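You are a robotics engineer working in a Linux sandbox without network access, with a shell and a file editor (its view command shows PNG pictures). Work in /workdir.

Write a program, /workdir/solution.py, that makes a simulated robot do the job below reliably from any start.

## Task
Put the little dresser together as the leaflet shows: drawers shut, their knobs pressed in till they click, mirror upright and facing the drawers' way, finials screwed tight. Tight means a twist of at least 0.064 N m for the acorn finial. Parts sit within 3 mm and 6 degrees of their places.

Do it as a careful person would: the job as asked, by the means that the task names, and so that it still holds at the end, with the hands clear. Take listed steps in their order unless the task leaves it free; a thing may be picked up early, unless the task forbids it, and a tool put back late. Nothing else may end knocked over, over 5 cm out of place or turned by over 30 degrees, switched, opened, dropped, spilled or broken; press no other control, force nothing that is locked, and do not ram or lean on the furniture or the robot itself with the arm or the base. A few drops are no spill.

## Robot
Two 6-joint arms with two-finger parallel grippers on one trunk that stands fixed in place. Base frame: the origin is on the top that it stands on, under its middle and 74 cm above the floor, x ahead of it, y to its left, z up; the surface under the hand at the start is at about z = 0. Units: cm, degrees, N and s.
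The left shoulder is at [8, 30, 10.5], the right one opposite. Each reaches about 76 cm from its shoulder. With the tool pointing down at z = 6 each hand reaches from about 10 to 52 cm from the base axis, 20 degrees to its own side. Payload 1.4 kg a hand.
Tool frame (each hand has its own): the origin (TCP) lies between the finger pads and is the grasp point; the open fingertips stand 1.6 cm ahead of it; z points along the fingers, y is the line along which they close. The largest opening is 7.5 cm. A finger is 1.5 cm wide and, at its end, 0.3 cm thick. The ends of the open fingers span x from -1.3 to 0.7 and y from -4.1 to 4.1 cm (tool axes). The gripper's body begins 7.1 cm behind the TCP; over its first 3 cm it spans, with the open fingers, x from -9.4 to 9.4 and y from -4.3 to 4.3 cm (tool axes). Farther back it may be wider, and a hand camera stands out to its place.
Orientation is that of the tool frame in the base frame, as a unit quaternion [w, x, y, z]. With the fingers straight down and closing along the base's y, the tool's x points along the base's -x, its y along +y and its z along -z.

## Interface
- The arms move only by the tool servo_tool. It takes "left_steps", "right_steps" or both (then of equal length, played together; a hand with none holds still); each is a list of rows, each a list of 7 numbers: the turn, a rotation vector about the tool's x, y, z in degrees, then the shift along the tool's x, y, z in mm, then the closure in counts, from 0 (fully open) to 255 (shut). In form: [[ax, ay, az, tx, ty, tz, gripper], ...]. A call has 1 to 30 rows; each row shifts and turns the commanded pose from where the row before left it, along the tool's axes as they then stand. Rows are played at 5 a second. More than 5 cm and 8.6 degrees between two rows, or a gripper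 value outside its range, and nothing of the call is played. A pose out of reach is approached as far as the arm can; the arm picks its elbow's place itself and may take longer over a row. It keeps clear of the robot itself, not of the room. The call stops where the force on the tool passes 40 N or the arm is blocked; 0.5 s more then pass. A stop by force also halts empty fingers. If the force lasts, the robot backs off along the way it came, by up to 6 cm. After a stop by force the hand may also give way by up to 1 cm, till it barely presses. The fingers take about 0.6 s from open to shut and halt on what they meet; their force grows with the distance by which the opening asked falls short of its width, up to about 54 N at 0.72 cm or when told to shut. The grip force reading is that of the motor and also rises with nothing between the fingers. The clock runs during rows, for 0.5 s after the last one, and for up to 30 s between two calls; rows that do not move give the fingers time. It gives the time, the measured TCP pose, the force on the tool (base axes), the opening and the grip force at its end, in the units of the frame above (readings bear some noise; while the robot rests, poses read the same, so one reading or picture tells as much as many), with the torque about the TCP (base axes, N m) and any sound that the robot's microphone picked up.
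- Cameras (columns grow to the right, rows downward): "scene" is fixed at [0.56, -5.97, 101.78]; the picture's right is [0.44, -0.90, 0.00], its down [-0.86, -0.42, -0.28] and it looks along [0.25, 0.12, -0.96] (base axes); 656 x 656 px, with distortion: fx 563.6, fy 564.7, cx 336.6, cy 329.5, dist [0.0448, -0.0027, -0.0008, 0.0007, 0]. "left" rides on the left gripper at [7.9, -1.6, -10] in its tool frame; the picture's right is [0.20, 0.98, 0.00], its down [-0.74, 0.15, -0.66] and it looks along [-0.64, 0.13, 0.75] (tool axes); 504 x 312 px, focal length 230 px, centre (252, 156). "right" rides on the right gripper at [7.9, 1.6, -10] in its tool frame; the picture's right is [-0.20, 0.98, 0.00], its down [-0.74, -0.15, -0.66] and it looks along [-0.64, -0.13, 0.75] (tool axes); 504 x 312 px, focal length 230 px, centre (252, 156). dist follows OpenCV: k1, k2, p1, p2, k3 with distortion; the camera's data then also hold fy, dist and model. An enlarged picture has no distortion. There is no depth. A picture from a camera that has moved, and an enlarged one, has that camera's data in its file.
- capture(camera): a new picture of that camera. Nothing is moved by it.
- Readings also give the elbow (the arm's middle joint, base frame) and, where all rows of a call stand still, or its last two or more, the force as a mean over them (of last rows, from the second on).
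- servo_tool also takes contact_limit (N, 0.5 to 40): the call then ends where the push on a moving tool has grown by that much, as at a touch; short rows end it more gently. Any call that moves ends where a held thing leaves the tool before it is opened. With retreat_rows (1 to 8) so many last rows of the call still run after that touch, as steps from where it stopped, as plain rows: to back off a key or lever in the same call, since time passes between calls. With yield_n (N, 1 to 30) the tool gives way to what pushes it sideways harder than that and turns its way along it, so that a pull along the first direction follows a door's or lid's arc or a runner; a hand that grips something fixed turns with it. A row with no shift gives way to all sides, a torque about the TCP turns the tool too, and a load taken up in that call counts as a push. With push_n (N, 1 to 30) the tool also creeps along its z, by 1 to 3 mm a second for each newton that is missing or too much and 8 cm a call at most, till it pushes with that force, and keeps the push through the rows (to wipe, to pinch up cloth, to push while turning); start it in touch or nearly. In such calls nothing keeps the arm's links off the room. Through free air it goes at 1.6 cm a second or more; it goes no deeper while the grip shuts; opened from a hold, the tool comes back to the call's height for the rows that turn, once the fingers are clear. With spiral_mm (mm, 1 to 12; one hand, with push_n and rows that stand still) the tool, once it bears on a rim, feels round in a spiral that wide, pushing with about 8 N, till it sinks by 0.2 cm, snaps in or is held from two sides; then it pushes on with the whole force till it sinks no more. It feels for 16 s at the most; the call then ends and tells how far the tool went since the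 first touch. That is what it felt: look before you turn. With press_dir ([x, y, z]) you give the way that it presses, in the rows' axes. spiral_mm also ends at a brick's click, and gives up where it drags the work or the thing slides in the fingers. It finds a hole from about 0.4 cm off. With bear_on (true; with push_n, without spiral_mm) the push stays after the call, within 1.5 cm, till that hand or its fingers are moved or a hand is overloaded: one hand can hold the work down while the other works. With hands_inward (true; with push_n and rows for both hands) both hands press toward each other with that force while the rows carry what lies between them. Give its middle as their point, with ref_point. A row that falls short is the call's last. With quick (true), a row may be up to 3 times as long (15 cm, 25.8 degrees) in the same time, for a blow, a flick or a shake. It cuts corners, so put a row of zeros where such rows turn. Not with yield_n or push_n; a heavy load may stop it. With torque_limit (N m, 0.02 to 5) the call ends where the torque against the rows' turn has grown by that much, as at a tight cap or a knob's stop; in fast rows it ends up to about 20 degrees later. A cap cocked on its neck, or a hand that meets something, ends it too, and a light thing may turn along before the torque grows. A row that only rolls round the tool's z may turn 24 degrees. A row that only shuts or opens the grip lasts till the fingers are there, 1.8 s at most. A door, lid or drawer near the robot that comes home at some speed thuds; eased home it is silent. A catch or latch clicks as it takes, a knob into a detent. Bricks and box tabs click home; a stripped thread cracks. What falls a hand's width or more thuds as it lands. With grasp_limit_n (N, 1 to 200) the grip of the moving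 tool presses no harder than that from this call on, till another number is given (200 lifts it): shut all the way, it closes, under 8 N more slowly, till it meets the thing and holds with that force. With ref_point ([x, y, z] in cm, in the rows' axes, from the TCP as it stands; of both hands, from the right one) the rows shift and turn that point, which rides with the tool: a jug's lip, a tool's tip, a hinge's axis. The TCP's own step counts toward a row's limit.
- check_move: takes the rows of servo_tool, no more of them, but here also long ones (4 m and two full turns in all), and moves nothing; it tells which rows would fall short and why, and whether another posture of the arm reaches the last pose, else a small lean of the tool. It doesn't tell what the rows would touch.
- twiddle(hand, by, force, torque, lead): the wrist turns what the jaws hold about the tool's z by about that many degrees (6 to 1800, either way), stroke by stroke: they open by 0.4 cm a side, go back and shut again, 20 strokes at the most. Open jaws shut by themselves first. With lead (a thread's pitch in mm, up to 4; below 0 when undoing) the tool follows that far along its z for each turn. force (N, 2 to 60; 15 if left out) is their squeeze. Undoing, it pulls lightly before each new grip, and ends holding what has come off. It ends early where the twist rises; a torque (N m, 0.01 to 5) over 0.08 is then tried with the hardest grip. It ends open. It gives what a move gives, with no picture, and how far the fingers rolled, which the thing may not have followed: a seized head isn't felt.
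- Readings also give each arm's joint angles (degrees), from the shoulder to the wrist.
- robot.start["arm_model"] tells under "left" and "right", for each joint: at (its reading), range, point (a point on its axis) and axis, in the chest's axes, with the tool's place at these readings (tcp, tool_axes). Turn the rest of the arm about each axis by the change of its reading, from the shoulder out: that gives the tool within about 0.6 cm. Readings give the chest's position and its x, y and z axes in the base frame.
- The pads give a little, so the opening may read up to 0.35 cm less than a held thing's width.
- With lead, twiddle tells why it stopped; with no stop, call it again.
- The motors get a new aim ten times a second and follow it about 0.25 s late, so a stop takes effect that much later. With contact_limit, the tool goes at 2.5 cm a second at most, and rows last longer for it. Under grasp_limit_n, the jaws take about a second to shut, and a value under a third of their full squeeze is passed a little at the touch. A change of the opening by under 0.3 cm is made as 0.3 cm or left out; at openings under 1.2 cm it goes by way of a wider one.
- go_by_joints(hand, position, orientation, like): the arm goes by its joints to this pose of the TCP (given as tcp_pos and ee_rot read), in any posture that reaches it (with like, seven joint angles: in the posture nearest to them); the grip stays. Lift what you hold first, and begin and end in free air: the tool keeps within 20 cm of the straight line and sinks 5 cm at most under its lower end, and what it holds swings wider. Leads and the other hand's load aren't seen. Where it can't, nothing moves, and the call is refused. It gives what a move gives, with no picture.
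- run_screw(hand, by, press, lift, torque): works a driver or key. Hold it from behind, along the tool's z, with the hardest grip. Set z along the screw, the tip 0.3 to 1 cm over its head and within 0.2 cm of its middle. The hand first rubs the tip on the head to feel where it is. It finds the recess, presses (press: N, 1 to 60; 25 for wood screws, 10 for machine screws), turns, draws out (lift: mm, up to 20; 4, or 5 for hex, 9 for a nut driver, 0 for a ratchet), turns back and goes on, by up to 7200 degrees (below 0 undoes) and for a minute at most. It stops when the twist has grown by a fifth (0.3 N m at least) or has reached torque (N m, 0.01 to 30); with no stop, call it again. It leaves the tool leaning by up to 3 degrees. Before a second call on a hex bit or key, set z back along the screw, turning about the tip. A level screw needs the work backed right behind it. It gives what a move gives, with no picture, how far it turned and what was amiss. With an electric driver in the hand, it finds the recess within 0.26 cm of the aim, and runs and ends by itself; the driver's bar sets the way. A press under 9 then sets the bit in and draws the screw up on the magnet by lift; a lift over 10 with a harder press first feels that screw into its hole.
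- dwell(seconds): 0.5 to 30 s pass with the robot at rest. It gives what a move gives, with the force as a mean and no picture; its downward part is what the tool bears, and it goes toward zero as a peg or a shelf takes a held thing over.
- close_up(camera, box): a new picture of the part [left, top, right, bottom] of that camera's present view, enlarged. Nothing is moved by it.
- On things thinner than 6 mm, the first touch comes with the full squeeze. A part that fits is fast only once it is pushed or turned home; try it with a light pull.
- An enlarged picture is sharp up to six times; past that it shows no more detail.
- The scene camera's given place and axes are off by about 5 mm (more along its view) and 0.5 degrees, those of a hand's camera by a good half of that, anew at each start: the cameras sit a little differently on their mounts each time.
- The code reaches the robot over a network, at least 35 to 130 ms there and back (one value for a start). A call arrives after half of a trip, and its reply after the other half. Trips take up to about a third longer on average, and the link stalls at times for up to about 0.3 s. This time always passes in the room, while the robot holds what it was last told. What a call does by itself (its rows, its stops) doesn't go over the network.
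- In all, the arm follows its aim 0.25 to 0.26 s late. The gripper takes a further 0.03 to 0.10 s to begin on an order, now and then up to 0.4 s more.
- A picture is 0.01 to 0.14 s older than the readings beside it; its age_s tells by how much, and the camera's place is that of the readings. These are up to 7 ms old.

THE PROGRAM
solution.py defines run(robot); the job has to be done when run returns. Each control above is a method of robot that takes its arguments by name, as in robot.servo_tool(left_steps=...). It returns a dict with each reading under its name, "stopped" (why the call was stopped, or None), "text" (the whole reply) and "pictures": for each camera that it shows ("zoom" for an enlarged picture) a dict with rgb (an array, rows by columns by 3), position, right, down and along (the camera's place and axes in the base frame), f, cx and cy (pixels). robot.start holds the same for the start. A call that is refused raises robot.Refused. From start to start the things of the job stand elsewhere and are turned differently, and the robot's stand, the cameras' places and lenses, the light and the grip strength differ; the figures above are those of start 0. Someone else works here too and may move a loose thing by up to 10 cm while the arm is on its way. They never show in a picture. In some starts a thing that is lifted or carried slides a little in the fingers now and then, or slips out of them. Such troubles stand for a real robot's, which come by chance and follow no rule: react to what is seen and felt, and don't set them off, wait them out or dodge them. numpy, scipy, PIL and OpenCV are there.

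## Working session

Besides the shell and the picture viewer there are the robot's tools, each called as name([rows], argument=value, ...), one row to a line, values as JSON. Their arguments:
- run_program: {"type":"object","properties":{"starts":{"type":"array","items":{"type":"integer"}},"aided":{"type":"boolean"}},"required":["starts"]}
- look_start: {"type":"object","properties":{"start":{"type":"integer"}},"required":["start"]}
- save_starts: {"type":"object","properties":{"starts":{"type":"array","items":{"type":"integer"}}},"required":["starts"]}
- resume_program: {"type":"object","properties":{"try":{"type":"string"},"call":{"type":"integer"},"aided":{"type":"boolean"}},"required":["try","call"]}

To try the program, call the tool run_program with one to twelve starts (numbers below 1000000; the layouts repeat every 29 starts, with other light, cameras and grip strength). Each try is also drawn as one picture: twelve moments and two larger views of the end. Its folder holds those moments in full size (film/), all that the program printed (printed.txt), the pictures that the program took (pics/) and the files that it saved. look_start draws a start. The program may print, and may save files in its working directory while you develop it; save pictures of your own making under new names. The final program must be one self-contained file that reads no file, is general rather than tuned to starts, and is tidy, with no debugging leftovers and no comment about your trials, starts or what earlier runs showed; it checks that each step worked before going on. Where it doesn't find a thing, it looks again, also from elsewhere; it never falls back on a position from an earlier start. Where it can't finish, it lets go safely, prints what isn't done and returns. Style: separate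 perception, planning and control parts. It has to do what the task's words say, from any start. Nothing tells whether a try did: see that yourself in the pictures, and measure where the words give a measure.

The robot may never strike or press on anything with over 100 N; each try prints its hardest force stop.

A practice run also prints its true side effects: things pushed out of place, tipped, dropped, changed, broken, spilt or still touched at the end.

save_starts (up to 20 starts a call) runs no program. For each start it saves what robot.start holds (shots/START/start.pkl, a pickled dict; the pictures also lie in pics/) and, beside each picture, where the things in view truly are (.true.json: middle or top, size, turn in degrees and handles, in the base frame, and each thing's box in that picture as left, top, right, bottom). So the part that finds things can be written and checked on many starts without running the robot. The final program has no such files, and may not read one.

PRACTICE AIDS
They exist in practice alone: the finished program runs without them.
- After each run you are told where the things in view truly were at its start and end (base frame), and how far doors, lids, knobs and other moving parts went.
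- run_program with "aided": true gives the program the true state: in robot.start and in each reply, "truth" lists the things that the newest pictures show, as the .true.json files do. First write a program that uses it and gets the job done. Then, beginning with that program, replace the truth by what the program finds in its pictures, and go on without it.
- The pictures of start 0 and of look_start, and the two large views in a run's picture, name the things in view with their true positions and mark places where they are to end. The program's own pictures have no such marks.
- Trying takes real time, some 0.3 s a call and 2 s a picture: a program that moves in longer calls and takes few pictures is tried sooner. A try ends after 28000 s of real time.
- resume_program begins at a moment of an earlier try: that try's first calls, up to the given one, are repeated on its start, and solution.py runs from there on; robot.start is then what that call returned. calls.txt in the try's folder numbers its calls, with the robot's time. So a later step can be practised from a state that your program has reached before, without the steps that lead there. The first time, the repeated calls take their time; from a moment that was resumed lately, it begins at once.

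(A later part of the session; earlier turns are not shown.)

```bash
cd /workdir && cat src/00_head.py src/10_geom.py src/20_shapes.py src/25_kit.py
```

```text
"""Assembles the little dresser with two arms.

The file has five parts: geometry (shapes of the kit and of the robot), perception (fitting those shapes to
pictures), planning (kinematics, clearances, paths), control (moving a soft arm exactly) and the job itself.
Lengths are in cm and angles in degrees unless a name says otherwise. Poses are 4 x 4 matrices.
"""
import itertools

import cv2
import numpy as np
from scipy.linalg import block_diag
from scipy.spatial.transform import Rotation


# ======================================================================================================
# Geometry: poses and shapes
# ======================================================================================================

EX, EY, EZ = np.eye(3)


def unit(v):
    v = np.asarray(v, float)
    return v / np.maximum(np.linalg.norm(v, axis=-1, keepdims=True), 1e-12)


def norm(v):
    return float(np.linalg.norm(v))


def wrap(angle):
    return (angle + 180.0) % 360.0 - 180.0


def rotation(vector):
    """Rotation matrix of a rotation vector in radians."""
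    return cv2.Rodrigues(np.asarray(vector, float))[0]


def rotvec(matrix):
    """Rotation vector, in radians, of a rotation matrix."""
    return Rotation.from_matrix(matrix[:3, :3]).as_rotvec()


def pose(position=(0, 0, 0), axes=None):
    result = np.eye(4)
    result[:3, 3] = position
    if axes is not None:
        result[:3, :3] = axes
    return result


def shift(x=0.0, y=0.0, z=0.0):
    return pose((x, y, z))


def turn(axis, degrees):
    return pose(axes=rotation(unit(axis) * np.radians(degrees)))


def turn_about(point, axis, degrees):
    return pose(point) @ turn(axis, degrees) @ pose(-np.asarray(point, float))


def flat(x, y, z, yaw):
    return shift(x, y, z) @ turn(EZ, yaw)


def inverse(frame):
    return pose(-frame[:3, :3].T @ frame[:3, 3], frame[:3, :3].T)


def apply(frame, points):
    return np.asarray(points, float) @ frame[:3, :3].T + frame[:3, 3]


def yaw_of(frame):
    return float(np.degrees(np.arctan2(frame[1, 0], frame[0, 0])))


def angle_between(a, b):
    return float(np.degrees(np.arccos(np.clip(unit(a) @ unit(b), -1, 1))))


def difference(a, b):
    """Shift and rotation vector (radians) that lead from pose a to pose b, in a's axes."""
    step = inverse(a) @ b
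    return np.r_[step[:3, 3], rotvec(step)]


def displaced(frame, step):
    return frame @ pose(step[:3], rotation(step[3:]))


def distance(a, b):
    """How far apart two poses are, in cm and in degrees."""
    step = difference(a, b)
    return norm(step[:3]), float(np.degrees(norm(step[3:])))


def blend(a, b, share):
    return displaced(a, difference(a, b) * share)


TEAL, CREAM, WOOD, BRASS, FELT, STEEL, GLASS, DARK, CORK, UNKNOWN = range(10)


class Solid:
    """A convex piece spanned by two rings of corners."""

    def __init__(self, ring_a, ring_b, material, smooth=False):
        a, b = np.asarray(ring_a, float), np.asarray(ring_b, float)
        self.corners, self.material = np.vstack([a, b]), material
        middle = self.corners.mean(0)
        a_next, b_next = np.roll(a, -1, 0), np.roll(b, -1, 0)
        caps = [np.cross(r - r.mean(0), np.roll(r, -1, 0) - r.mean(0)).sum(0) for r in (a, b)]
        normals = unit(np.vstack([np.cross(b_next - a, b - a_next), caps]))
        on_face = np.vstack([(a + b + a_next + b_next) / 4, a.mean(0), b.mean(0)])
        normals *= np.sign(np.sum(normals * (on_face - middle), 1))[:, None]
        self.planes = np.c_[normals, np.sum(normals * on_face, 1)]
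        sides, count = normals[:-2], len(a)
        self.edges = np.stack([np.vstack([a, b, a]), np.vstack([a_next, b_next, b]),
                               np.vstack([sides, sides, sides]),
                               np.vstack([[normals[-2]] * count, [normals[-1]] * count, np.roll(sides, 1, 0)])], 1)
        self.creased = np.full(3 * count, not smooth)


def prism(outline, axis, start, end, material):
    """A convex outline drawn out along the axis 0, 1 or 2."""
    return [Solid(*(np.insert(np.asarray(outline, float), axis, level, 1) for level in (start, end)), material)]


def box(xs, ys, zs, material):
    return prism([(xs[0], ys[0]), (xs[1], ys[0]), (xs[1], ys[1]), (xs[0], ys[1])], 2, zs[0], zs[1], material)


def walls(outer_x, outer_y, inner_x, inner_y, zs, material):
    """A block with a rectangular hole through it."""
    return (box((outer_x[0], inner_x[0]), outer_y, zs, material) + box((inner_x[1], outer_x[1]), outer_y, zs, material)
            + box(inner_x, (outer_y[0], inner_y[0]), zs, material) + box(inner_x, (inner_y[1], outer_y[1]), zs, material))


def lathe(profile, material, frame=np.eye(4), sides=16, smooth=False):
    """A turned piece from pairs of radius and height along the frame's z. A smooth one shows its silhouette only."""
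    angles = np.arange(sides) * 2 * np.pi / sides
    circle = np.c_[np.cos(angles), np.sin(angles)] * (1 + (np.pi / sides) ** 2 / 3)
    rings = [apply(frame, np.c_[circle * radius, np.full(sides, height)]) for radius, height in profile]
    return [Solid(rings[i], rings[i + 1], material, smooth) for i in range(len(rings) - 1)
            if profile[i][1] != profile[i + 1][1]]


def span(half, middle=0.0):
    return middle - half, middle + half


class Shape:
    """A set of convex pieces, laid out for casting rays and for finding edges."""

    def __init__(self, solids):
        self.solids = solids
        self.corners = np.vstack([s.corners for s in solids])
        self.edges = np.vstack([s.edges for s in solids])
        self.creased = np.concatenate([s.creased for s in solids])
        self.materials = np.array([s.material for s in solids])
        self.planes = np.tile([0.0, 0.0, 0.0, 1e3], (len(solids), max(len(s.planes) for s in solids), 1))
        for planes, solid in zip(self.planes, solids):
            planes[:len(solid.planes)] = solid.planes
        self.low = np.array([s.corners.min(0) for s in solids])
        self.high = np.array([s.corners.max(0) for s in solids])
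        self.middle = (self.low.min(0) + self.high.max(0)) / 2
        self.radius = float(np.linalg.norm(self.corners - self.middle, axis=1).max())

    def cast(self, origin, rays):
        """Distance along each unit ray to the first hit, with that face's material and normal."""
        depth, material, normal = np.full(len(rays), np.inf), np.full(len(rays), UNKNOWN), np.zeros((len(rays), 3))
        offset = self.middle - origin
        near = np.flatnonzero(offset @ offset - np.maximum(rays @ offset, 0) ** 2 < self.radius ** 2)
        centres, radii = (self.low + self.high) / 2 - origin, np.linalg.norm(self.high - self.low, axis=1) / 2
        ray, piece = np.nonzero(np.sum(centres ** 2, 1) - (rays[near] @ centres.T) ** 2 < radii ** 2)
        if not len(ray):
            return depth, material, normal
        ray = near[ray]
        slope = np.einsum('pkc,pc->pk', self.planes[piece, :, :3], rays[ray])
        reach = (self.planes[:, :, 3] - self.planes[:, :, :3] @ origin)[piece] / np.where(np.abs(slope) < 1e-9, 1e-9, slope)
        entries = np.where(slope <= -1e-9, reach, -np.inf)
        face, entry = entries.argmax(1), entries.max(1)
        hits = np.flatnonzero((entry < np.where(slope > -1e-9, reach, np.inf).min(1)) & (entry > 0))
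        hits = hits[np.argsort(-entry[hits])]
        depth[ray[hits]], material[ray[hits]] = entry[hits], self.materials[piece[hits]]
        normal[ray[hits]] = self.planes[piece[hits], face[hits], :3]
        return depth, material, normal



# Every part has x to the side, y to the back and z up as it sits in the dresser; knobs have z along their pin.

def chest_shape():
    pieces = walls(span(11.4), span(5.66), span(6.05), span(0.45, 2.37), (6.76, 7.51), TEAL)
    pieces += box(span(11.2), span(5.52), (6.35, 6.76), TEAL)
    for heights in ((1.22, 1.9), (6.04, 6.35)):
        pieces += box(span(11.0), (-5.5, 5.46), heights, TEAL)
    for xs in ((-11.0, -10.25), span(0.37), (10.25, 11.0)):
        pieces += box(xs, (-5.5, 5.46), (1.9, 6.04), TEAL)
    pieces += box(span(11.0), (4.8, 5.46), (1.9, 6.04), TEAL)
    for x in (-8.81, 8.81):
        pieces += walls(span(1.48, x), span(1.48, 2.37), span(0.62, x), span(0.62, 2.37), (7.51, 8.6), TEAL)
    return Shape(pieces)


def drawer_shape():
    pieces = box(span(5.2), (-1.0, 0), (-2.24, 2.3), CREAM)
    for xs in ((-4.85, -4.34), (4.34, 4.85)):
        pieces += box(xs, (0, 9.63), (-1.99, 1.89), WOOD)
    for ys in ((0, 0.5), (9.0, 9.48)):
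        pieces += box(span(4.34), ys, (-1.99, 1.88), WOOD)
    pieces += box(span(4.34), (0.5, 9.0), (-1.99, -1.48), FELT)
    return Shape(pieces + lathe([(0.3, 0), (0.3, 4e-3)], DARK, shift(0, -1.0, 0.13) @ turn(EX, 90), 12))


def knob_shape():
    return Shape(lathe([(0.45, -2.28), (1.0, -2.01), (1.0, -1.01), (0.48, -0.71), (0.46, -0.39), (0.66, -0.2), (0.66, 0),
                        (0.27, 0), (0.27, 0.73), (0.18, 0.88)], BRASS))


def rail_shape():
    pieces, angles = [], np.linspace(0, np.pi, 9)
    for start, end, top in ((-6.0, -4.02, 3.0), (-4.02, -1.56, 3.2), (-1.56, 1.56, 3.5), (1.56, 4.02, 3.2), (4.02, 6.0, 3.0)):
        arc = np.c_[(start + end) / 2 + (end - start) / 2 * np.cos(angles), 1.83 + (top - 1.83) * np.sin(angles)]
        pieces += prism(np.vstack([[(end, 0)], arc, [(start, 0)]]), 1, -0.4, 0.4, CREAM)
    return Shape(pieces)


def post_shape():
    pieces = box(span(0.6), span(0.6), (0, 2.03), WOOD)
    for heights in ((2.03, 4.12), (10.25, 14.45)):
        pieces += box(span(0.79), span(0.79), heights, TEAL)
    pieces += lathe([(0.78, 4.12), (0.48, 4.63), (0.77, 5.42), (0.81, 5.73), (0.7, 7.09), (0.51, 9.3), (0.71, 9.64),
                     (0.53, 9.99), (0.58, 10.25)], TEAL, sides=12, smooth=True)
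    pieces += lathe([(0.3, 14.45), (0.3, 15.37), (0.2, 15.5)], STEEL, sides=12)
    pieces += box((0.79, 1.8), span(0.66), (11.25, 11.5), BRASS)
    for side in (-1, 1):
        cheek = np.array([(0.37, 11.5), (0.66, 11.5), (0.75, 12.85), (0.55, 12.85), (0.37, 12.45)]) * (side, 1)
        pieces += prism(cheek, 0, 0.79, 1.8, BRASS)
    return Shape(pieces)


def mirror_shape():
    def arch(inset):
        angles = np.linspace(0, np.pi, 15)
        top = np.c_[(6.7 - inset) * np.cos(angles), 10.15 + (14.4 - 10.15 - inset) * np.sin(angles)]
        return np.vstack([[(6.7 - inset, inset)], top, [(inset - 6.7, inset)]])

    outer, inner = arch(0), arch(1.18)
    pieces = prism(outer, 1, 0.19, 0.6, WOOD) + prism(inner, 1, -0.03, 0.19, GLASS)
    for i in range(len(outer)):
        pieces += prism([outer[i - 1], outer[i], inner[i], inner[i - 1]], 1, -0.58, 0.19, CREAM)
    for side in (-1, 1):
        pieces += lathe([(0.26, 6.7), (0.26, 7.9)], BRASS, shift(0, -0.04, 7.78) @ turn(EY, 90 * side), 12)
    return Shape(pieces)


def finial_shape():
    return Shape(lathe([(0.9, 0), (0.89, 0.13), (0.68, 0.6), (0.91, 1.23), (1.22, 1.59), (1.17, 2.41), (0.79, 3.01),
                        (0.19, 3.4)], CREAM, smooth=True))


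def board_shape():
    pieces = box(span(36.0), span(15.0), (0, 0.6), CORK) + box((14.95, 27.0), (-11.5, -7.5), (0.6, 2.38), WOOD)
    for side in (-1, 1):
        pieces += box(span(5.0, 23.5), (-2.5 + side * 0.51, -2.5 + side * 1.48), (0.6, 1.38), WOOD)
        pieces += box(span(5.0, 23.5), (5.5 + side * 0.67, 5.5 + side * 1.66), (0.6, 2.77), WOOD)
    for y in (0, 8):
        pieces += box(span(1.2, -31.5), span(1.6, y - 8.4), (0.6, 1.39), WOOD)
        for side in (-1, 1):
            pieces += box((side * 0.7 - 31.5, side * 0.95 - 31.5), span(1.52, y - 8.4), (1.39, 1.61), WOOD)
    return Shape(pieces)


def finger_shape(gap):
    """Both fingers and the gripper's body, in the tool's frame."""
    pieces = []
    for side in (-1, 1):
        rings = [[(front, side * (gap / 2 + inner), z), (front, side * (gap / 2 + outer), z),
                  (back, side * (gap / 2 + outer), z), (back, side * (gap / 2 + inner), z)]
                 for z, front, back, inner, outer in ((1.65, 0.5, -0.71, 0.02, 0.31), (-0.94, 0.58, -2.82, 0.06, 0.68),
                                                      (-5.73, 0.54, -6.72, 0.38, 2.69))]
        pieces += [Solid(rings[0], rings[1], DARK), Solid(rings[1], rings[2], DARK)]
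    return Shape(pieces + box((-9.4, 0.7), span(4.6), (-8.0, -4.9), UNKNOWN))


class Kind:
    """One sort of part.

    Holds are (point, closing axis, width) in its frame; a turned part has no closing axis of its own. Attitudes are the
    poses in which it may lie, with its middle over the origin of a level top."""

    def __init__(self, name, shape, colour, holds=(), attitudes=(), turned=False, foot=None):
        self.name, self.shape, self.colour, self.holds, self.turned = name, shape, colour, holds, turned
        self.boxes = np.stack([shape.low, shape.high], 1)
        if foot is not None:
            self.boxes = np.vstack([self.boxes, [foot]])
        lattice = np.vstack([np.stack(np.meshgrid(*(np.linspace(a, b, int((b - a) / 1.5) + 2) for a, b in zip(*corners))),
                                      -1).reshape(-1, 3) for corners in self.boxes])
        if turned:
            lattice = shape.corners
        lattice = lattice[np.unique(np.round(lattice / 0.5), axis=0, return_index=True)[1]]
        self.beads = np.c_[lattice, np.zeros(len(lattice))]
        self.attitudes = [self._lying(attitude) for attitude in attitudes]

    def _lying(self, attitude):
        middle = apply(attitude, self.shape.middle)
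        return shift(-middle[0], -middle[1], -apply(attitude, self.beads[:, :3])[:, 2].min()) @ attitude


UPRIGHT = np.eye(4)
BOARD = Kind('board', board_shape(), CORK)
CHEST = Kind('chest', chest_shape(), TEAL, [((x, 2.37, 8.2), axis, 2.96) for x in (-8.81, 8.81) for axis in (EX, EY)],
             [UPRIGHT], foot=((-10.5, -5.0, 0), (10.5, 5.0, 1.22)))
DRAWER = Kind('drawer', drawer_shape(), FELT, [((0, -0.25, 1.1), EY, 1.5)], [turn(EX, -1.6)])
KNOB = Kind('knob', knob_shape(), BRASS, [((0, 0, -1.5), None, 2.0)], [turn(EX, 90)], turned=True)
RAIL = Kind('rail', rail_shape(), CREAM, [((0, 0, 2.6), EY, 0.8)], [UPRIGHT, turn(EX, 90)])
POST = Kind('post', post_shape(), TEAL, [((0, 0, 12.8), EY, 1.58)], [turn(EX, 90), turn(EX, -90), turn(EY, -90)])
MIRROR = Kind('mirror', mirror_shape(), CREAM, [((0, 0, 13.6), EY, 1.18)], [turn(EX, 90), turn(EX, -90)])
FINIAL = Kind('finial', finial_shape(), CREAM, [((0, 0, 2.0), None, 2.4)], [turn(EX, 85), turn(EX, 122), UPRIGHT], turned=True)

BOARD_TOP = 0.6

# How the kit is laid out in the holders of its board, with the play that each holder leaves (cm, degrees).
KIT = [(DRAWER, shift(-20.5, y, 2.82) @ turn(EX, -1.6) @ shift(y=-4.3), (0.3, 0.3, 0.02), (0.2, 0.1, 1.5)) for y in (-7.1, 6.4)]
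KIT += [(KNOB, shift(-31.5, y, 2.39) @ turn(EX, -90), (0.1, 0.02, 0.2), (1.0, 3.0, 0)) for y in (1.0, -7.0)]
KIT += [(RAIL, shift(23.5, -2.5, BOARD_TOP), (0.2, 0.08, 0.02), (3.0, 0.1, 0.7))]
KIT += [(POST, flat(x, -9.5, BOARD_TOP, yaw), (0.1, 0.1, 0.03), (4.0, 4.0, 3.0)) for x, yaw in ((17.5, 0), (24.5, 180))]
KIT += [(MIRROR, shift(23.5, 5.5, BOARD_TOP), (0.2, 0.08, 0.02), (2.0, 0.1, 0.7))]
```

```bash
cd /workdir && cat src/30_vision.py
```

```text
# ======================================================================================================
# Perception: finding shapes in pictures and fitting their edges
# ======================================================================================================

# Looks of each material: log brightness beside the board's cork, log red over green, log blue over green.
LOOKS = np.array([(-0.1, -0.37, 0.02), (0.48, 0.09, -0.12), (0.21, 0.19, -0.29), (-0.1, 0.24, -0.72),
                  (-0.35, 0.55, 0.06), (0.3, 0.03, -0.03), (0.0, 0.0, 0.0), (-0.8, 0.02, -0.02),
                  (0.0, 0.26, -0.28), (0.24, 0.04, -0.03)], np.float32)
LOOK_SPREADS = np.array([(0.4, 0.12, 0.06), (0.2, 0.035, 0.045), (0.22, 0.04, 0.055), (0.4, 0.08, 0.16),
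                         (0.3, 0.1, 0.07), (9, 9, 9), (9, 9, 9), (0.4, 0.05, 0.05),
                         (0.16, 0.04, 0.045), (0.3, 0.035, 0.04)], np.float32)


def twist_matrix(frame):
    """Turns a small step along and about a frame's axes into the step of the frame that it is given in."""
    result = np.zeros((6, 6))
    result[:3, :3] = result[3:, 3:] = frame[:3, :3]
    result[:3, 3:] = np.cross(frame[:3, 3], frame[:3, :3].T).T
    return result


class Node:
    """A frame whose pose is estimated: a hand, a camera or a part. A child rides with its parent."""

    def __init__(self, name, local=np.eye(4), shape=None, parent=None):
        self.name, self.shape, self.parent = name, shape, parent
        self.local, self.cov = local.copy(), np.zeros((6, 6))

    @property
    def pose(self):
        return self.local if self.parent is None else self.parent.pose @ self.local

    def chain(self):
        return [self] + (self.parent.chain() if self.parent else [])

    def place(self, frame):
        self.local = frame.copy() if self.parent is None else inverse(self.parent.pose) @ frame

    def doubt(self, cm, degrees, about=None):
        """Sets how unsure the pose is, along and about the axes of a frame (by default its own)."""
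        spread = np.r_[np.broadcast_to(cm, 3), np.radians(np.broadcast_to(degrees, 3))]
        root = (np.eye(6) if about is None else twist_matrix(inverse(self.pose) @ about)) * spread
        self.cov = root @ root.T

    def attach(self, parent):
        frame, self.parent = self.pose, parent
        self.place(frame)


def camera_pose(picture):
    axes = np.c_[picture['right'], picture['down'], picture['along']]
    return pose(picture['position'], Rotation.from_matrix(axes).as_matrix())


class View:
    """A picture with its lens. The camera's node has x to the right, y down and z along the view.

    Screens are spheres that may hide things: the robot's arms."""

    def __init__(self, picture, camera, screens=np.zeros((0, 4))):
        self.camera, self.screens, self.rgb = camera, screens, np.ascontiguousarray(picture['rgb'])
        self.focal = np.array([picture['f'], picture.get('fy', picture['f'])], float)
        self.centre = np.array([picture['cx'], picture['cy']], float) - 0.5
        if picture.get('dist') is not None:
            lens = np.array([[self.focal[0], 0, self.centre[0]], [0, self.focal[1], self.centre[1]], [0, 0, 1]])
            self.rgb = cv2.undistort(self.rgb, lens, np.asarray(picture['dist'], float))
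        self.size = np.array(self.rgb.shape[1::-1])
        smooth = cv2.GaussianBlur(self.rgb.astype(np.float32), (0, 0), 0.7)
        logs = np.log(smooth + 12)
        self.looks = np.dstack([np.log(smooth @ np.float32([0.3, 0.59, 0.11]) + 20),
                                logs[..., 0] - logs[..., 1], logs[..., 2] - logs[..., 1]]).astype(np.float32)

    def project(self, points):
        """Pixels and depths of points in the base frame."""
        local = apply(inverse(self.camera.pose), points)
        return local[..., :2] / np.maximum(local[..., 2:], 1e-3) * self.focal + self.centre, local[..., 2]

    def rays(self, pixels):
        plane = (np.asarray(pixels, float) - self.centre) / self.focal
        return unit(np.concatenate([plane, np.ones_like(plane[..., :1])], -1) @ self.camera.pose[:3, :3].T)

    def inside(self, pixels, border=0):
        return np.all((pixels >= border) & (pixels <= self.size - 1 - border), -1)

    def sample(self, pixels):
        pixels = np.asarray(pixels, np.float32)
        return cv2.remap(self.looks, pixels[..., 0], pixels[..., 1], cv2.INTER_LINEAR, borderMode=cv2.BORDER_REPLICATE)

    def likeness(self):
        """For each pixel, the chance of each material. The cork, where it shows, sets the exposure and the cast."""
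        pixels = self.looks[::4, ::4].reshape(-1, 3)
        cork = pixels[np.abs(pixels[:, 1:] - LOOKS[CORK, 1:]).max(1) < 0.09]
        cast_of_light = np.median(cork, 0) - LOOKS[CORK] if len(cork) > 0.03 * len(pixels) else (4.85, 0, 0)
        offs = (self.looks[:, :, None] - np.float32(cast_of_light) - LOOKS) / LOOK_SPREADS
        chances = (1 + np.sum(offs ** 2, 3) / 5) ** -4 / np.sqrt(LOOK_SPREADS.prod(1))
        return chances / (chances.sum(2, keepdims=True) + 0.01)


def cast(nodes, eye, rays):
    """What rays meet first among the nodes: distance, index of the node, material and normal."""
    depth, owner = np.full(len(rays), 1e3), np.full(len(rays), -1)
    material, normal = np.full(len(rays), UNKNOWN), np.zeros((len(rays), 3))
    for index, node in enumerate(nodes):
        frame = node.pose
        far, stuff, face = node.shape.cast(apply(inverse(frame), eye), rays @ frame[:3, :3])
        first = far < depth
        depth[first], owner[first], material[first] = far[first], index, stuff[first]
        normal[first] = face[first] @ frame[:3, :3].T
    return depth, owner, material, normal


def screened(spheres, eye, rays):
    """Distance along each ray to the first of the spheres that it passes through."""
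    centres = spheres[:, :3] - eye
    along = rays @ centres.T
    inside = (np.sum(centres ** 2, 1) - along ** 2 < spheres[:, 3] ** 2) & (along > spheres[:, 3])
    return np.where(inside, along, 1e3).min(1, initial=1e3)


class Outline:
    """Points on the edges of one part that a view should show, with the change of looks across each."""

    def __init__(self, view, node, scene, spacing=4.0, most=300):
        self.view, self.node = view, node
        frame, eye = node.pose, view.camera.pose[:3, 3]
        edges = node.shape.edges
        front = np.einsum('nkc,nc->nk', edges[:, 2:], apply(inverse(frame), eye) - edges[:, 0]) > 0
        rim = front[:, 0] != front[:, 1]
        crease = node.shape.creased & (np.sum(edges[:, 2] * edges[:, 3], 1) < 0.87) & front.all(1)
        ends = apply(frame, edges[:, :2])
        pixels, depths = view.project(ends)
        far = np.maximum(np.linalg.norm(ends.mean(1) - eye, axis=1), 8)
        lengths = np.where(depths.min(1) > 2, np.linalg.norm(pixels[:, 1] - pixels[:, 0], axis=1), 1e9)
        lengths = np.minimum(lengths, 1.5 * np.linalg.norm(ends[:, 1] - ends[:, 0], axis=1) * view.focal[0] / far)
        lengths *= (rim | crease) & (depths.max(1) > 2)
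        total = np.r_[0, np.cumsum(lengths)]
        marks = np.arange(spacing / 2, total[-1], spacing)
        self.edge = np.searchsorted(total, marks) - 1
        self.share = (marks - total[self.edge]) / lengths[self.edge]
        self.points = edges[self.edge, 0] + self.share[:, None] * (edges[self.edge, 1] - edges[self.edge, 0])
        self.tangents = unit(edges[self.edge, 1] - edges[self.edge, 0])
        self.change = self.known = np.zeros(len(marks))
        pixels, depths = view.project(apply(frame, self.points))
        self._keep(np.flatnonzero(view.inside(pixels, 3) & (depths > 2)), 3 * most)
        if len(self.points):
            self._keep(self._telling(scene, eye), most)
        self.anchor, self.normals = self.in_picture()

    def _keep(self, chosen, most):
        chosen = chosen[np.linspace(0, len(chosen) - 1, min(len(chosen), most)).astype(int)]
        for name in ('edge', 'share', 'points', 'tangents', 'change', 'known'):
            setattr(self, name, getattr(self, name)[chosen])

    def _telling(self, scene, eye):
        """Casts rays to both sides of each point and gives the points that are seen and whose sides differ."""
        world = apply(self.node.pose, self.points)
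        pixels, normals = self.in_picture()
        offsets = np.array([-0.25, 0.25, -1.6, 1.6])
        rays = self.view.rays(pixels[None] + offsets[:, None, None] * normals[None]).reshape(-1, 3)
        depth, owner, material, normal = cast(scene, eye, rays)
        depth, owner, material = (a.reshape(4, -1) for a in (depth, owner, material))
        normal = normal.reshape(4, -1, 3)
        far = np.linalg.norm(world - eye, axis=1)
        slack = 0.03 + 2.5 * far / self.view.focal[0]
        own = owner == scene.index(self.node)
        seen = (own[:2] & (np.abs(depth[:2] - far) < 3 * slack)).any(0) & (depth[:2] > far - 3 * slack).all(0)
        seen &= screened(self.view.screens, eye, rays[:len(far)]) > far
        jump = np.abs(depth[0] - depth[1]) > 2 * slack
        differs = jump | (material[0] != material[1]) | (np.sum(normal[0] * normal[1], 1) < 0.8)
        clear = (own[2:] | (depth[2:] > far - 4 * slack)).all(0)
        looks = LOOKS[material[2:]]
        looks[..., 0] += 0.45 * (np.clip(normal[2:, :, 2], -0.5, 1) - 1)
        self.change = looks[1] - looks[0]
        self.known = ~np.isin(material[2:], (UNKNOWN, GLASS, STEEL)).any(0)
        return np.flatnonzero(seen & differs & clear)

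    def in_picture(self):
        """Pixels of the points and the unit normals of their edges."""
        frame = self.node.pose
        pixels = self.view.project(apply(frame, self.points))[0]
        along = unit(self.view.project(apply(frame, self.points + 0.01 * self.tangents))[0] - pixels)
        return pixels, np.c_[-along[:, 1], along[:, 0]]

    def strengths(self, reach):
        """For steps from -reach to reach across each point, how well the picture agrees with the edge expected."""
        line = self.anchor[:, None] + np.arange(-reach - 1, reach + 2)[None, :, None] * self.normals[:, None]
        along = np.c_[self.normals[:, 1], -self.normals[:, 0]][:, None]
        profile = sum(self.view.sample(line + k * along) for k in (-1.5, 0, 1.5)) / 3
        slope, known = (profile[:, 2:] - profile[:, :-2]) / 2, self.known[:, None]
        tint, expected = self.change[:, None, 1:], self.change[:, None, 0]
        size = np.linalg.norm(tint, axis=2)
        hue = np.sum(slope[..., 1:] * tint, 2) / np.maximum(size, 1e-6)
        light = np.where(known & (np.abs(expected) > 0.3) & (slope[..., 0] * expected < 0), 0.35, 1) * np.abs(slope[..., 0])
        tinted = np.clip(hue / (0.04 * size + 1e-6), 0.15, 1) * np.hypot(light, np.maximum(hue, 0))
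        plain = np.hypot(light, 0.6 * np.linalg.norm(slope[..., 1:], axis=2))
        return np.where(known & (size > 0.2), tinted, plain) * self.view.inside(line[:, 1:-1], 1)

    def peaks(self, reach):
        """Where the strengths peak (pixels off each point) and how far each peak is to be trusted."""
        strength = self.strengths(reach + 1)
        left, mid, right = strength[:, :-2], strength[:, 1:-1], strength[:, 2:]
        peaks = np.where((mid > left) & (mid >= right), mid, 0)
        places = np.arange(-reach, reach + 1) + 0.5 * (left - right) / np.minimum(left - 2 * mid + right, -1e-9) * (peaks > 0)
        nearby = cv2.dilate(peaks, np.ones((1, 9)))
        return places, peaks ** 2 / (peaks ** 2 + 0.025 ** 2) * (0.4 + 0.6 * peaks / np.maximum(nearby, 1e-6))

    def search(self, reach):
        self.found, self.trust = self.peaks(reach)
        self.grain = 0.8 + 0.012 * self.view.focal[0] / np.median(self.view.project(apply(self.node.pose, self.points))[1])

    def misfit(self, width):
        """Distance (pixels) from each point to its likeliest edge, and the weight that it deserves."""
        moved = np.sum((self.view.project(apply(self.node.pose, self.points))[0] - self.anchor) * self.normals, 1)
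        gaps = self.found - moved[:, None]
        weights = self.trust / (1 + (gaps / (width * self.grain)) ** 2) ** 2
        best = weights.argmax(1)[:, None]
        return np.take_along_axis(gaps, best, 1)[:, 0], np.take_along_axis(weights, best, 1)[:, 0]

    def jacobian(self, free):
        """Motion of each point across its edge for small steps of the free nodes."""
        camera = self.view.camera.pose
        world = apply(self.node.pose, self.points)
        local = apply(inverse(camera), world)
        across = self.normals * self.view.focal / local[:, 2:]
        pull = np.c_[across, -np.sum(across * local[:, :2], 1) / local[:, 2]] @ camera[:3, :3].T
        result = np.zeros((len(world), 6 * len(free)))
        for index, node in enumerate(free):
            sign = (node in self.node.chain()) - (node in self.view.camera.chain())
            if sign:
                frame = node.pose
                result[:, 6 * index:6 * index + 6] = sign * np.c_[pull @ frame[:3, :3],
                                                                  np.cross(world - frame[:3, 3], pull) @ frame[:3, :3]]
        return result


class Fit:
    """Moves free nodes so that the edges of parts lie on the pictures' edges.

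    Each node's covariance holds it near the pose that it had when the fit was set up."""

    def __init__(self, free, scene):
        self.free, self.scene = list(free), scene
        self.priors = [node.local.copy() for node in free]
        self.cov = block_diag(*[node.cov + 1e-9 * np.eye(6) for node in free])
        self.held = np.linalg.inv(self.cov)
        self.outlines = []

    def undo(self):
        for node, prior in zip(self.free, self.priors):
            node.local = prior.copy()

    def cov_of(self, node):
        start = 6 * self.free.index(node)
        return self.cov[start:start + 6, start:start + 6]

    def _outlines(self, pairs, most):
        outlines = (Outline(view, node, self.scene, most=most if node in self.free else most // 2) for view, node in pairs)
        return [outline for outline in outlines if len(outline.points) > 5]

    def _step(self, step):
        for index, node in enumerate(self.free):
            node.local = displaced(node.local, step[6 * index:6 * index + 6])

    def hunt(self, pairs, nodes=None):
        """Tries many poses of some free nodes, as far off as their doubt allows, and goes to the best."""
        nodes = nodes or self.free
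        random, reach = np.random.default_rng(0), 50
        root = np.linalg.cholesky(np.linalg.inv(self.held))
        root = root[:, np.repeat([node in nodes for node in self.free], 6)]
        for scale in (1.0, 0.35):
            outlines = self._outlines(pairs, 160)
            if not outlines:
                return
            motion = np.vstack([outline.jacobian(self.free) for outline in outlines]) @ root
            _, sizes, axes = np.linalg.svd(motion / np.sqrt(len(motion)), full_matrices=False)
            if sizes[0] * scale < 1.2:
                return
            sizes, axes = sizes[sizes > 0.4], axes[sizes > 0.4]
            motion = (motion @ axes.T).astype(np.float32)
            trust = np.vstack([outline.peaks(reach)[1] for outline in outlines]).astype(np.float32)
            tries = np.vstack([np.zeros(len(sizes)), random.normal(0, 1.2 * scale, (2000, len(sizes)))])
            for blur in np.geomspace(np.clip(sizes[0] * scale / 5, 1, 4), 0.8, 7):
                table = cv2.GaussianBlur(trust, (25, 1), blur) * blur * 2.5
                table = np.pad(np.minimum(table, 1), ((0, 0), (1, 1)))
                places = np.clip(np.rint(tries.astype(np.float32) @ motion.T).astype(int) + reach + 1, 0, 2 * reach + 2)
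                scores = table[np.arange(len(table)), places].mean(1) - 0.003 * np.sum(tries ** 2, 1)
                best = tries[np.argsort(-scores)[:25]]
                noise = random.normal(size=(600, len(sizes))) * np.minimum(0.6 * scale, 1.2 * blur / sizes)
                tries = np.vstack([best, np.tile(best, (24, 1)) + noise])
            self._step(root @ axes.T @ best[0])
            if np.abs(motion @ best[0]).mean() < 3:
                return

    def refine(self, pairs, widths=(3.0, 1.8)):
        """Least squares on the nearest edges."""
        for widest in widths:
            self.outlines = self._outlines(pairs, 320)
            for outline in self.outlines:
                outline.search(10)
            for width in np.geomspace(widest, 1.0, 5):
                information = self.held.copy()
                pull = -self.held @ np.concatenate([difference(p, node.local) for p, node in zip(self.priors, self.free)])
                for outline in self.outlines:
                    gaps, weights = outline.misfit(width)
                    jacobian = outline.jacobian(self.free)
                    weighted = jacobian.T * weights / (2.0 * outline.grain) ** 2
                    information += weighted @ jacobian
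                    pull += weighted @ gaps
                self._step(np.linalg.solve(information, pull))
        self.cov = np.linalg.inv(information)

    def evidence(self, node=None):
        """The share of a part's outline that was found in the pictures, and the number of points on it."""
        weights = [outline.misfit(2.0)[1] for outline in self.outlines if node in (None, outline.node)]
        weights = np.concatenate(weights + [np.zeros(0)])
        return float(weights.sum() / max(len(weights), 1)), len(weights)


class ColourMap:
    """A view's materials, with what the known parts hide or explain."""

    STEP = 3

    def __init__(self, view, scene):
        self.view, self.chances = view, view.likeness()
        grid = np.stack(np.meshgrid(*(np.arange(1, size + 1, self.STEP) for size in view.size)), -1)
        eye, rays = view.camera.pose[:3, 3], view.rays(grid).reshape(-1, 3)
        depth, _, material, _ = cast(scene, eye, rays)
        depth = np.where(material == GLASS, 0, np.minimum(depth, screened(view.screens, eye, rays)))
        self.depth, self.material = depth.reshape(grid.shape[:2]), material.reshape(grid.shape[:2])

    def vote(self, points, materials):
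        """The chance of the given material at each point, and whether the picture can tell."""
        pixels, depths = self.view.project(points)
        usable = self.view.inside(pixels) & (depths > 3)
        u, v = np.moveaxis(np.where(usable[..., None], np.rint(pixels), 0).astype(int), -1, 0)
        far = np.linalg.norm(points - self.view.camera.pose[:3, 3], axis=-1)
        cell = v // self.STEP, u // self.STEP
        return self.chances[v, u, materials], usable & (self.depth[cell] > far - 1.5) & (self.material[cell] != materials)

    def samples(self, shape, frame, count):
        """Points that a shape at this pose shows, with their materials, and points just beside it."""
        eye, middle = self.view.camera.pose[:3, 3], apply(frame, shape.middle)
        ahead = unit(middle - eye)
        across = unit(np.cross(ahead, (0.3, 0.1, 0.9)))
        across = np.array([across, np.cross(ahead, across)])
        corners = apply(frame, shape.corners) - eye
        flat_corners = corners @ across.T / np.maximum(corners @ ahead, 3)[:, None]
        low, high = flat_corners.min(0), flat_corners.max(0)
        step = np.sqrt(np.prod(high - low)) / count
        grid = np.stack(np.meshgrid(*(np.arange(a - 2 * step, b + 2.5 * step, step) for a, b in zip(low, high))), -1)
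        rays = unit(ahead + grid.reshape(-1, 2) @ across)
        depth, _, material, _ = cast([Node('', frame, shape)], eye, rays)
        hit = depth < 1e3
        beside = (cv2.dilate(hit.reshape(grid.shape[:2]).astype(np.uint8), np.ones((3, 3))).ravel() > 0) & ~hit
        nearest = cv2.erode(depth.reshape(grid.shape[:2]), np.ones((3, 3))).ravel()
        hit &= ~np.isin(material, (GLASS, STEEL, DARK))
        return eye + rays[hit] * depth[hit, None], material[hit], eye + rays[beside] * nearest[beside, None]

    def match(self, shape, colour, frame, shifts, count):
        """How well the colours agree with the shape at a pose, for each of some shifts."""
        inner, materials, outer = self.samples(shape, frame, count)
        chance, usable = self.vote(inner + shifts[:, None], materials)
        score = np.sum(usable * (chance - 0.3), 1) / max(len(inner), 1)
        chance, usable = self.vote(outer + shifts[:, None], colour)
        return score - 0.6 * np.sum(usable * (chance - 0.2), 1) / max(len(outer), 1)


def likely_poses(maps, shape, colour, attitudes, spots, count=12, most=4):
    """The poses, each an attitude shifted to one of the spots, that the colours speak for most."""
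    found, size = [], shape.radius
    if not len(spots):
        return []
    tiles = np.unique(np.floor(spots[:, :2] / max(8.0, size)), axis=0, return_inverse=True)[1].ravel()
    for tile in range(tiles.max() + 1):
        near = spots[tiles == tile]
        middle = near.mean(0)
        seeing = [m for m in maps if m.view.inside(m.view.project(middle)[0], -200) and m.view.project(middle)[1] > 3]
        for attitude in attitudes if seeing else []:
            scores = sum(m.match(shape, colour, pose(middle) @ attitude, near - middle, count) for m in seeing)
            found.append((float(scores.max()), pose(near[scores.argmax()]) @ attitude))
    result = []
    for score, frame in sorted(found, key=lambda entry: -entry[0]):
        apart = [(norm(apply(frame, shape.middle) - apply(other, shape.middle)), distance(frame, other)[1]) for _, other in result]
        if len(result) < most and score > 0.1 and all(cm > 0.5 * size or degrees > 35 for cm, degrees in apart):
            result.append((score, frame))
    return result
```

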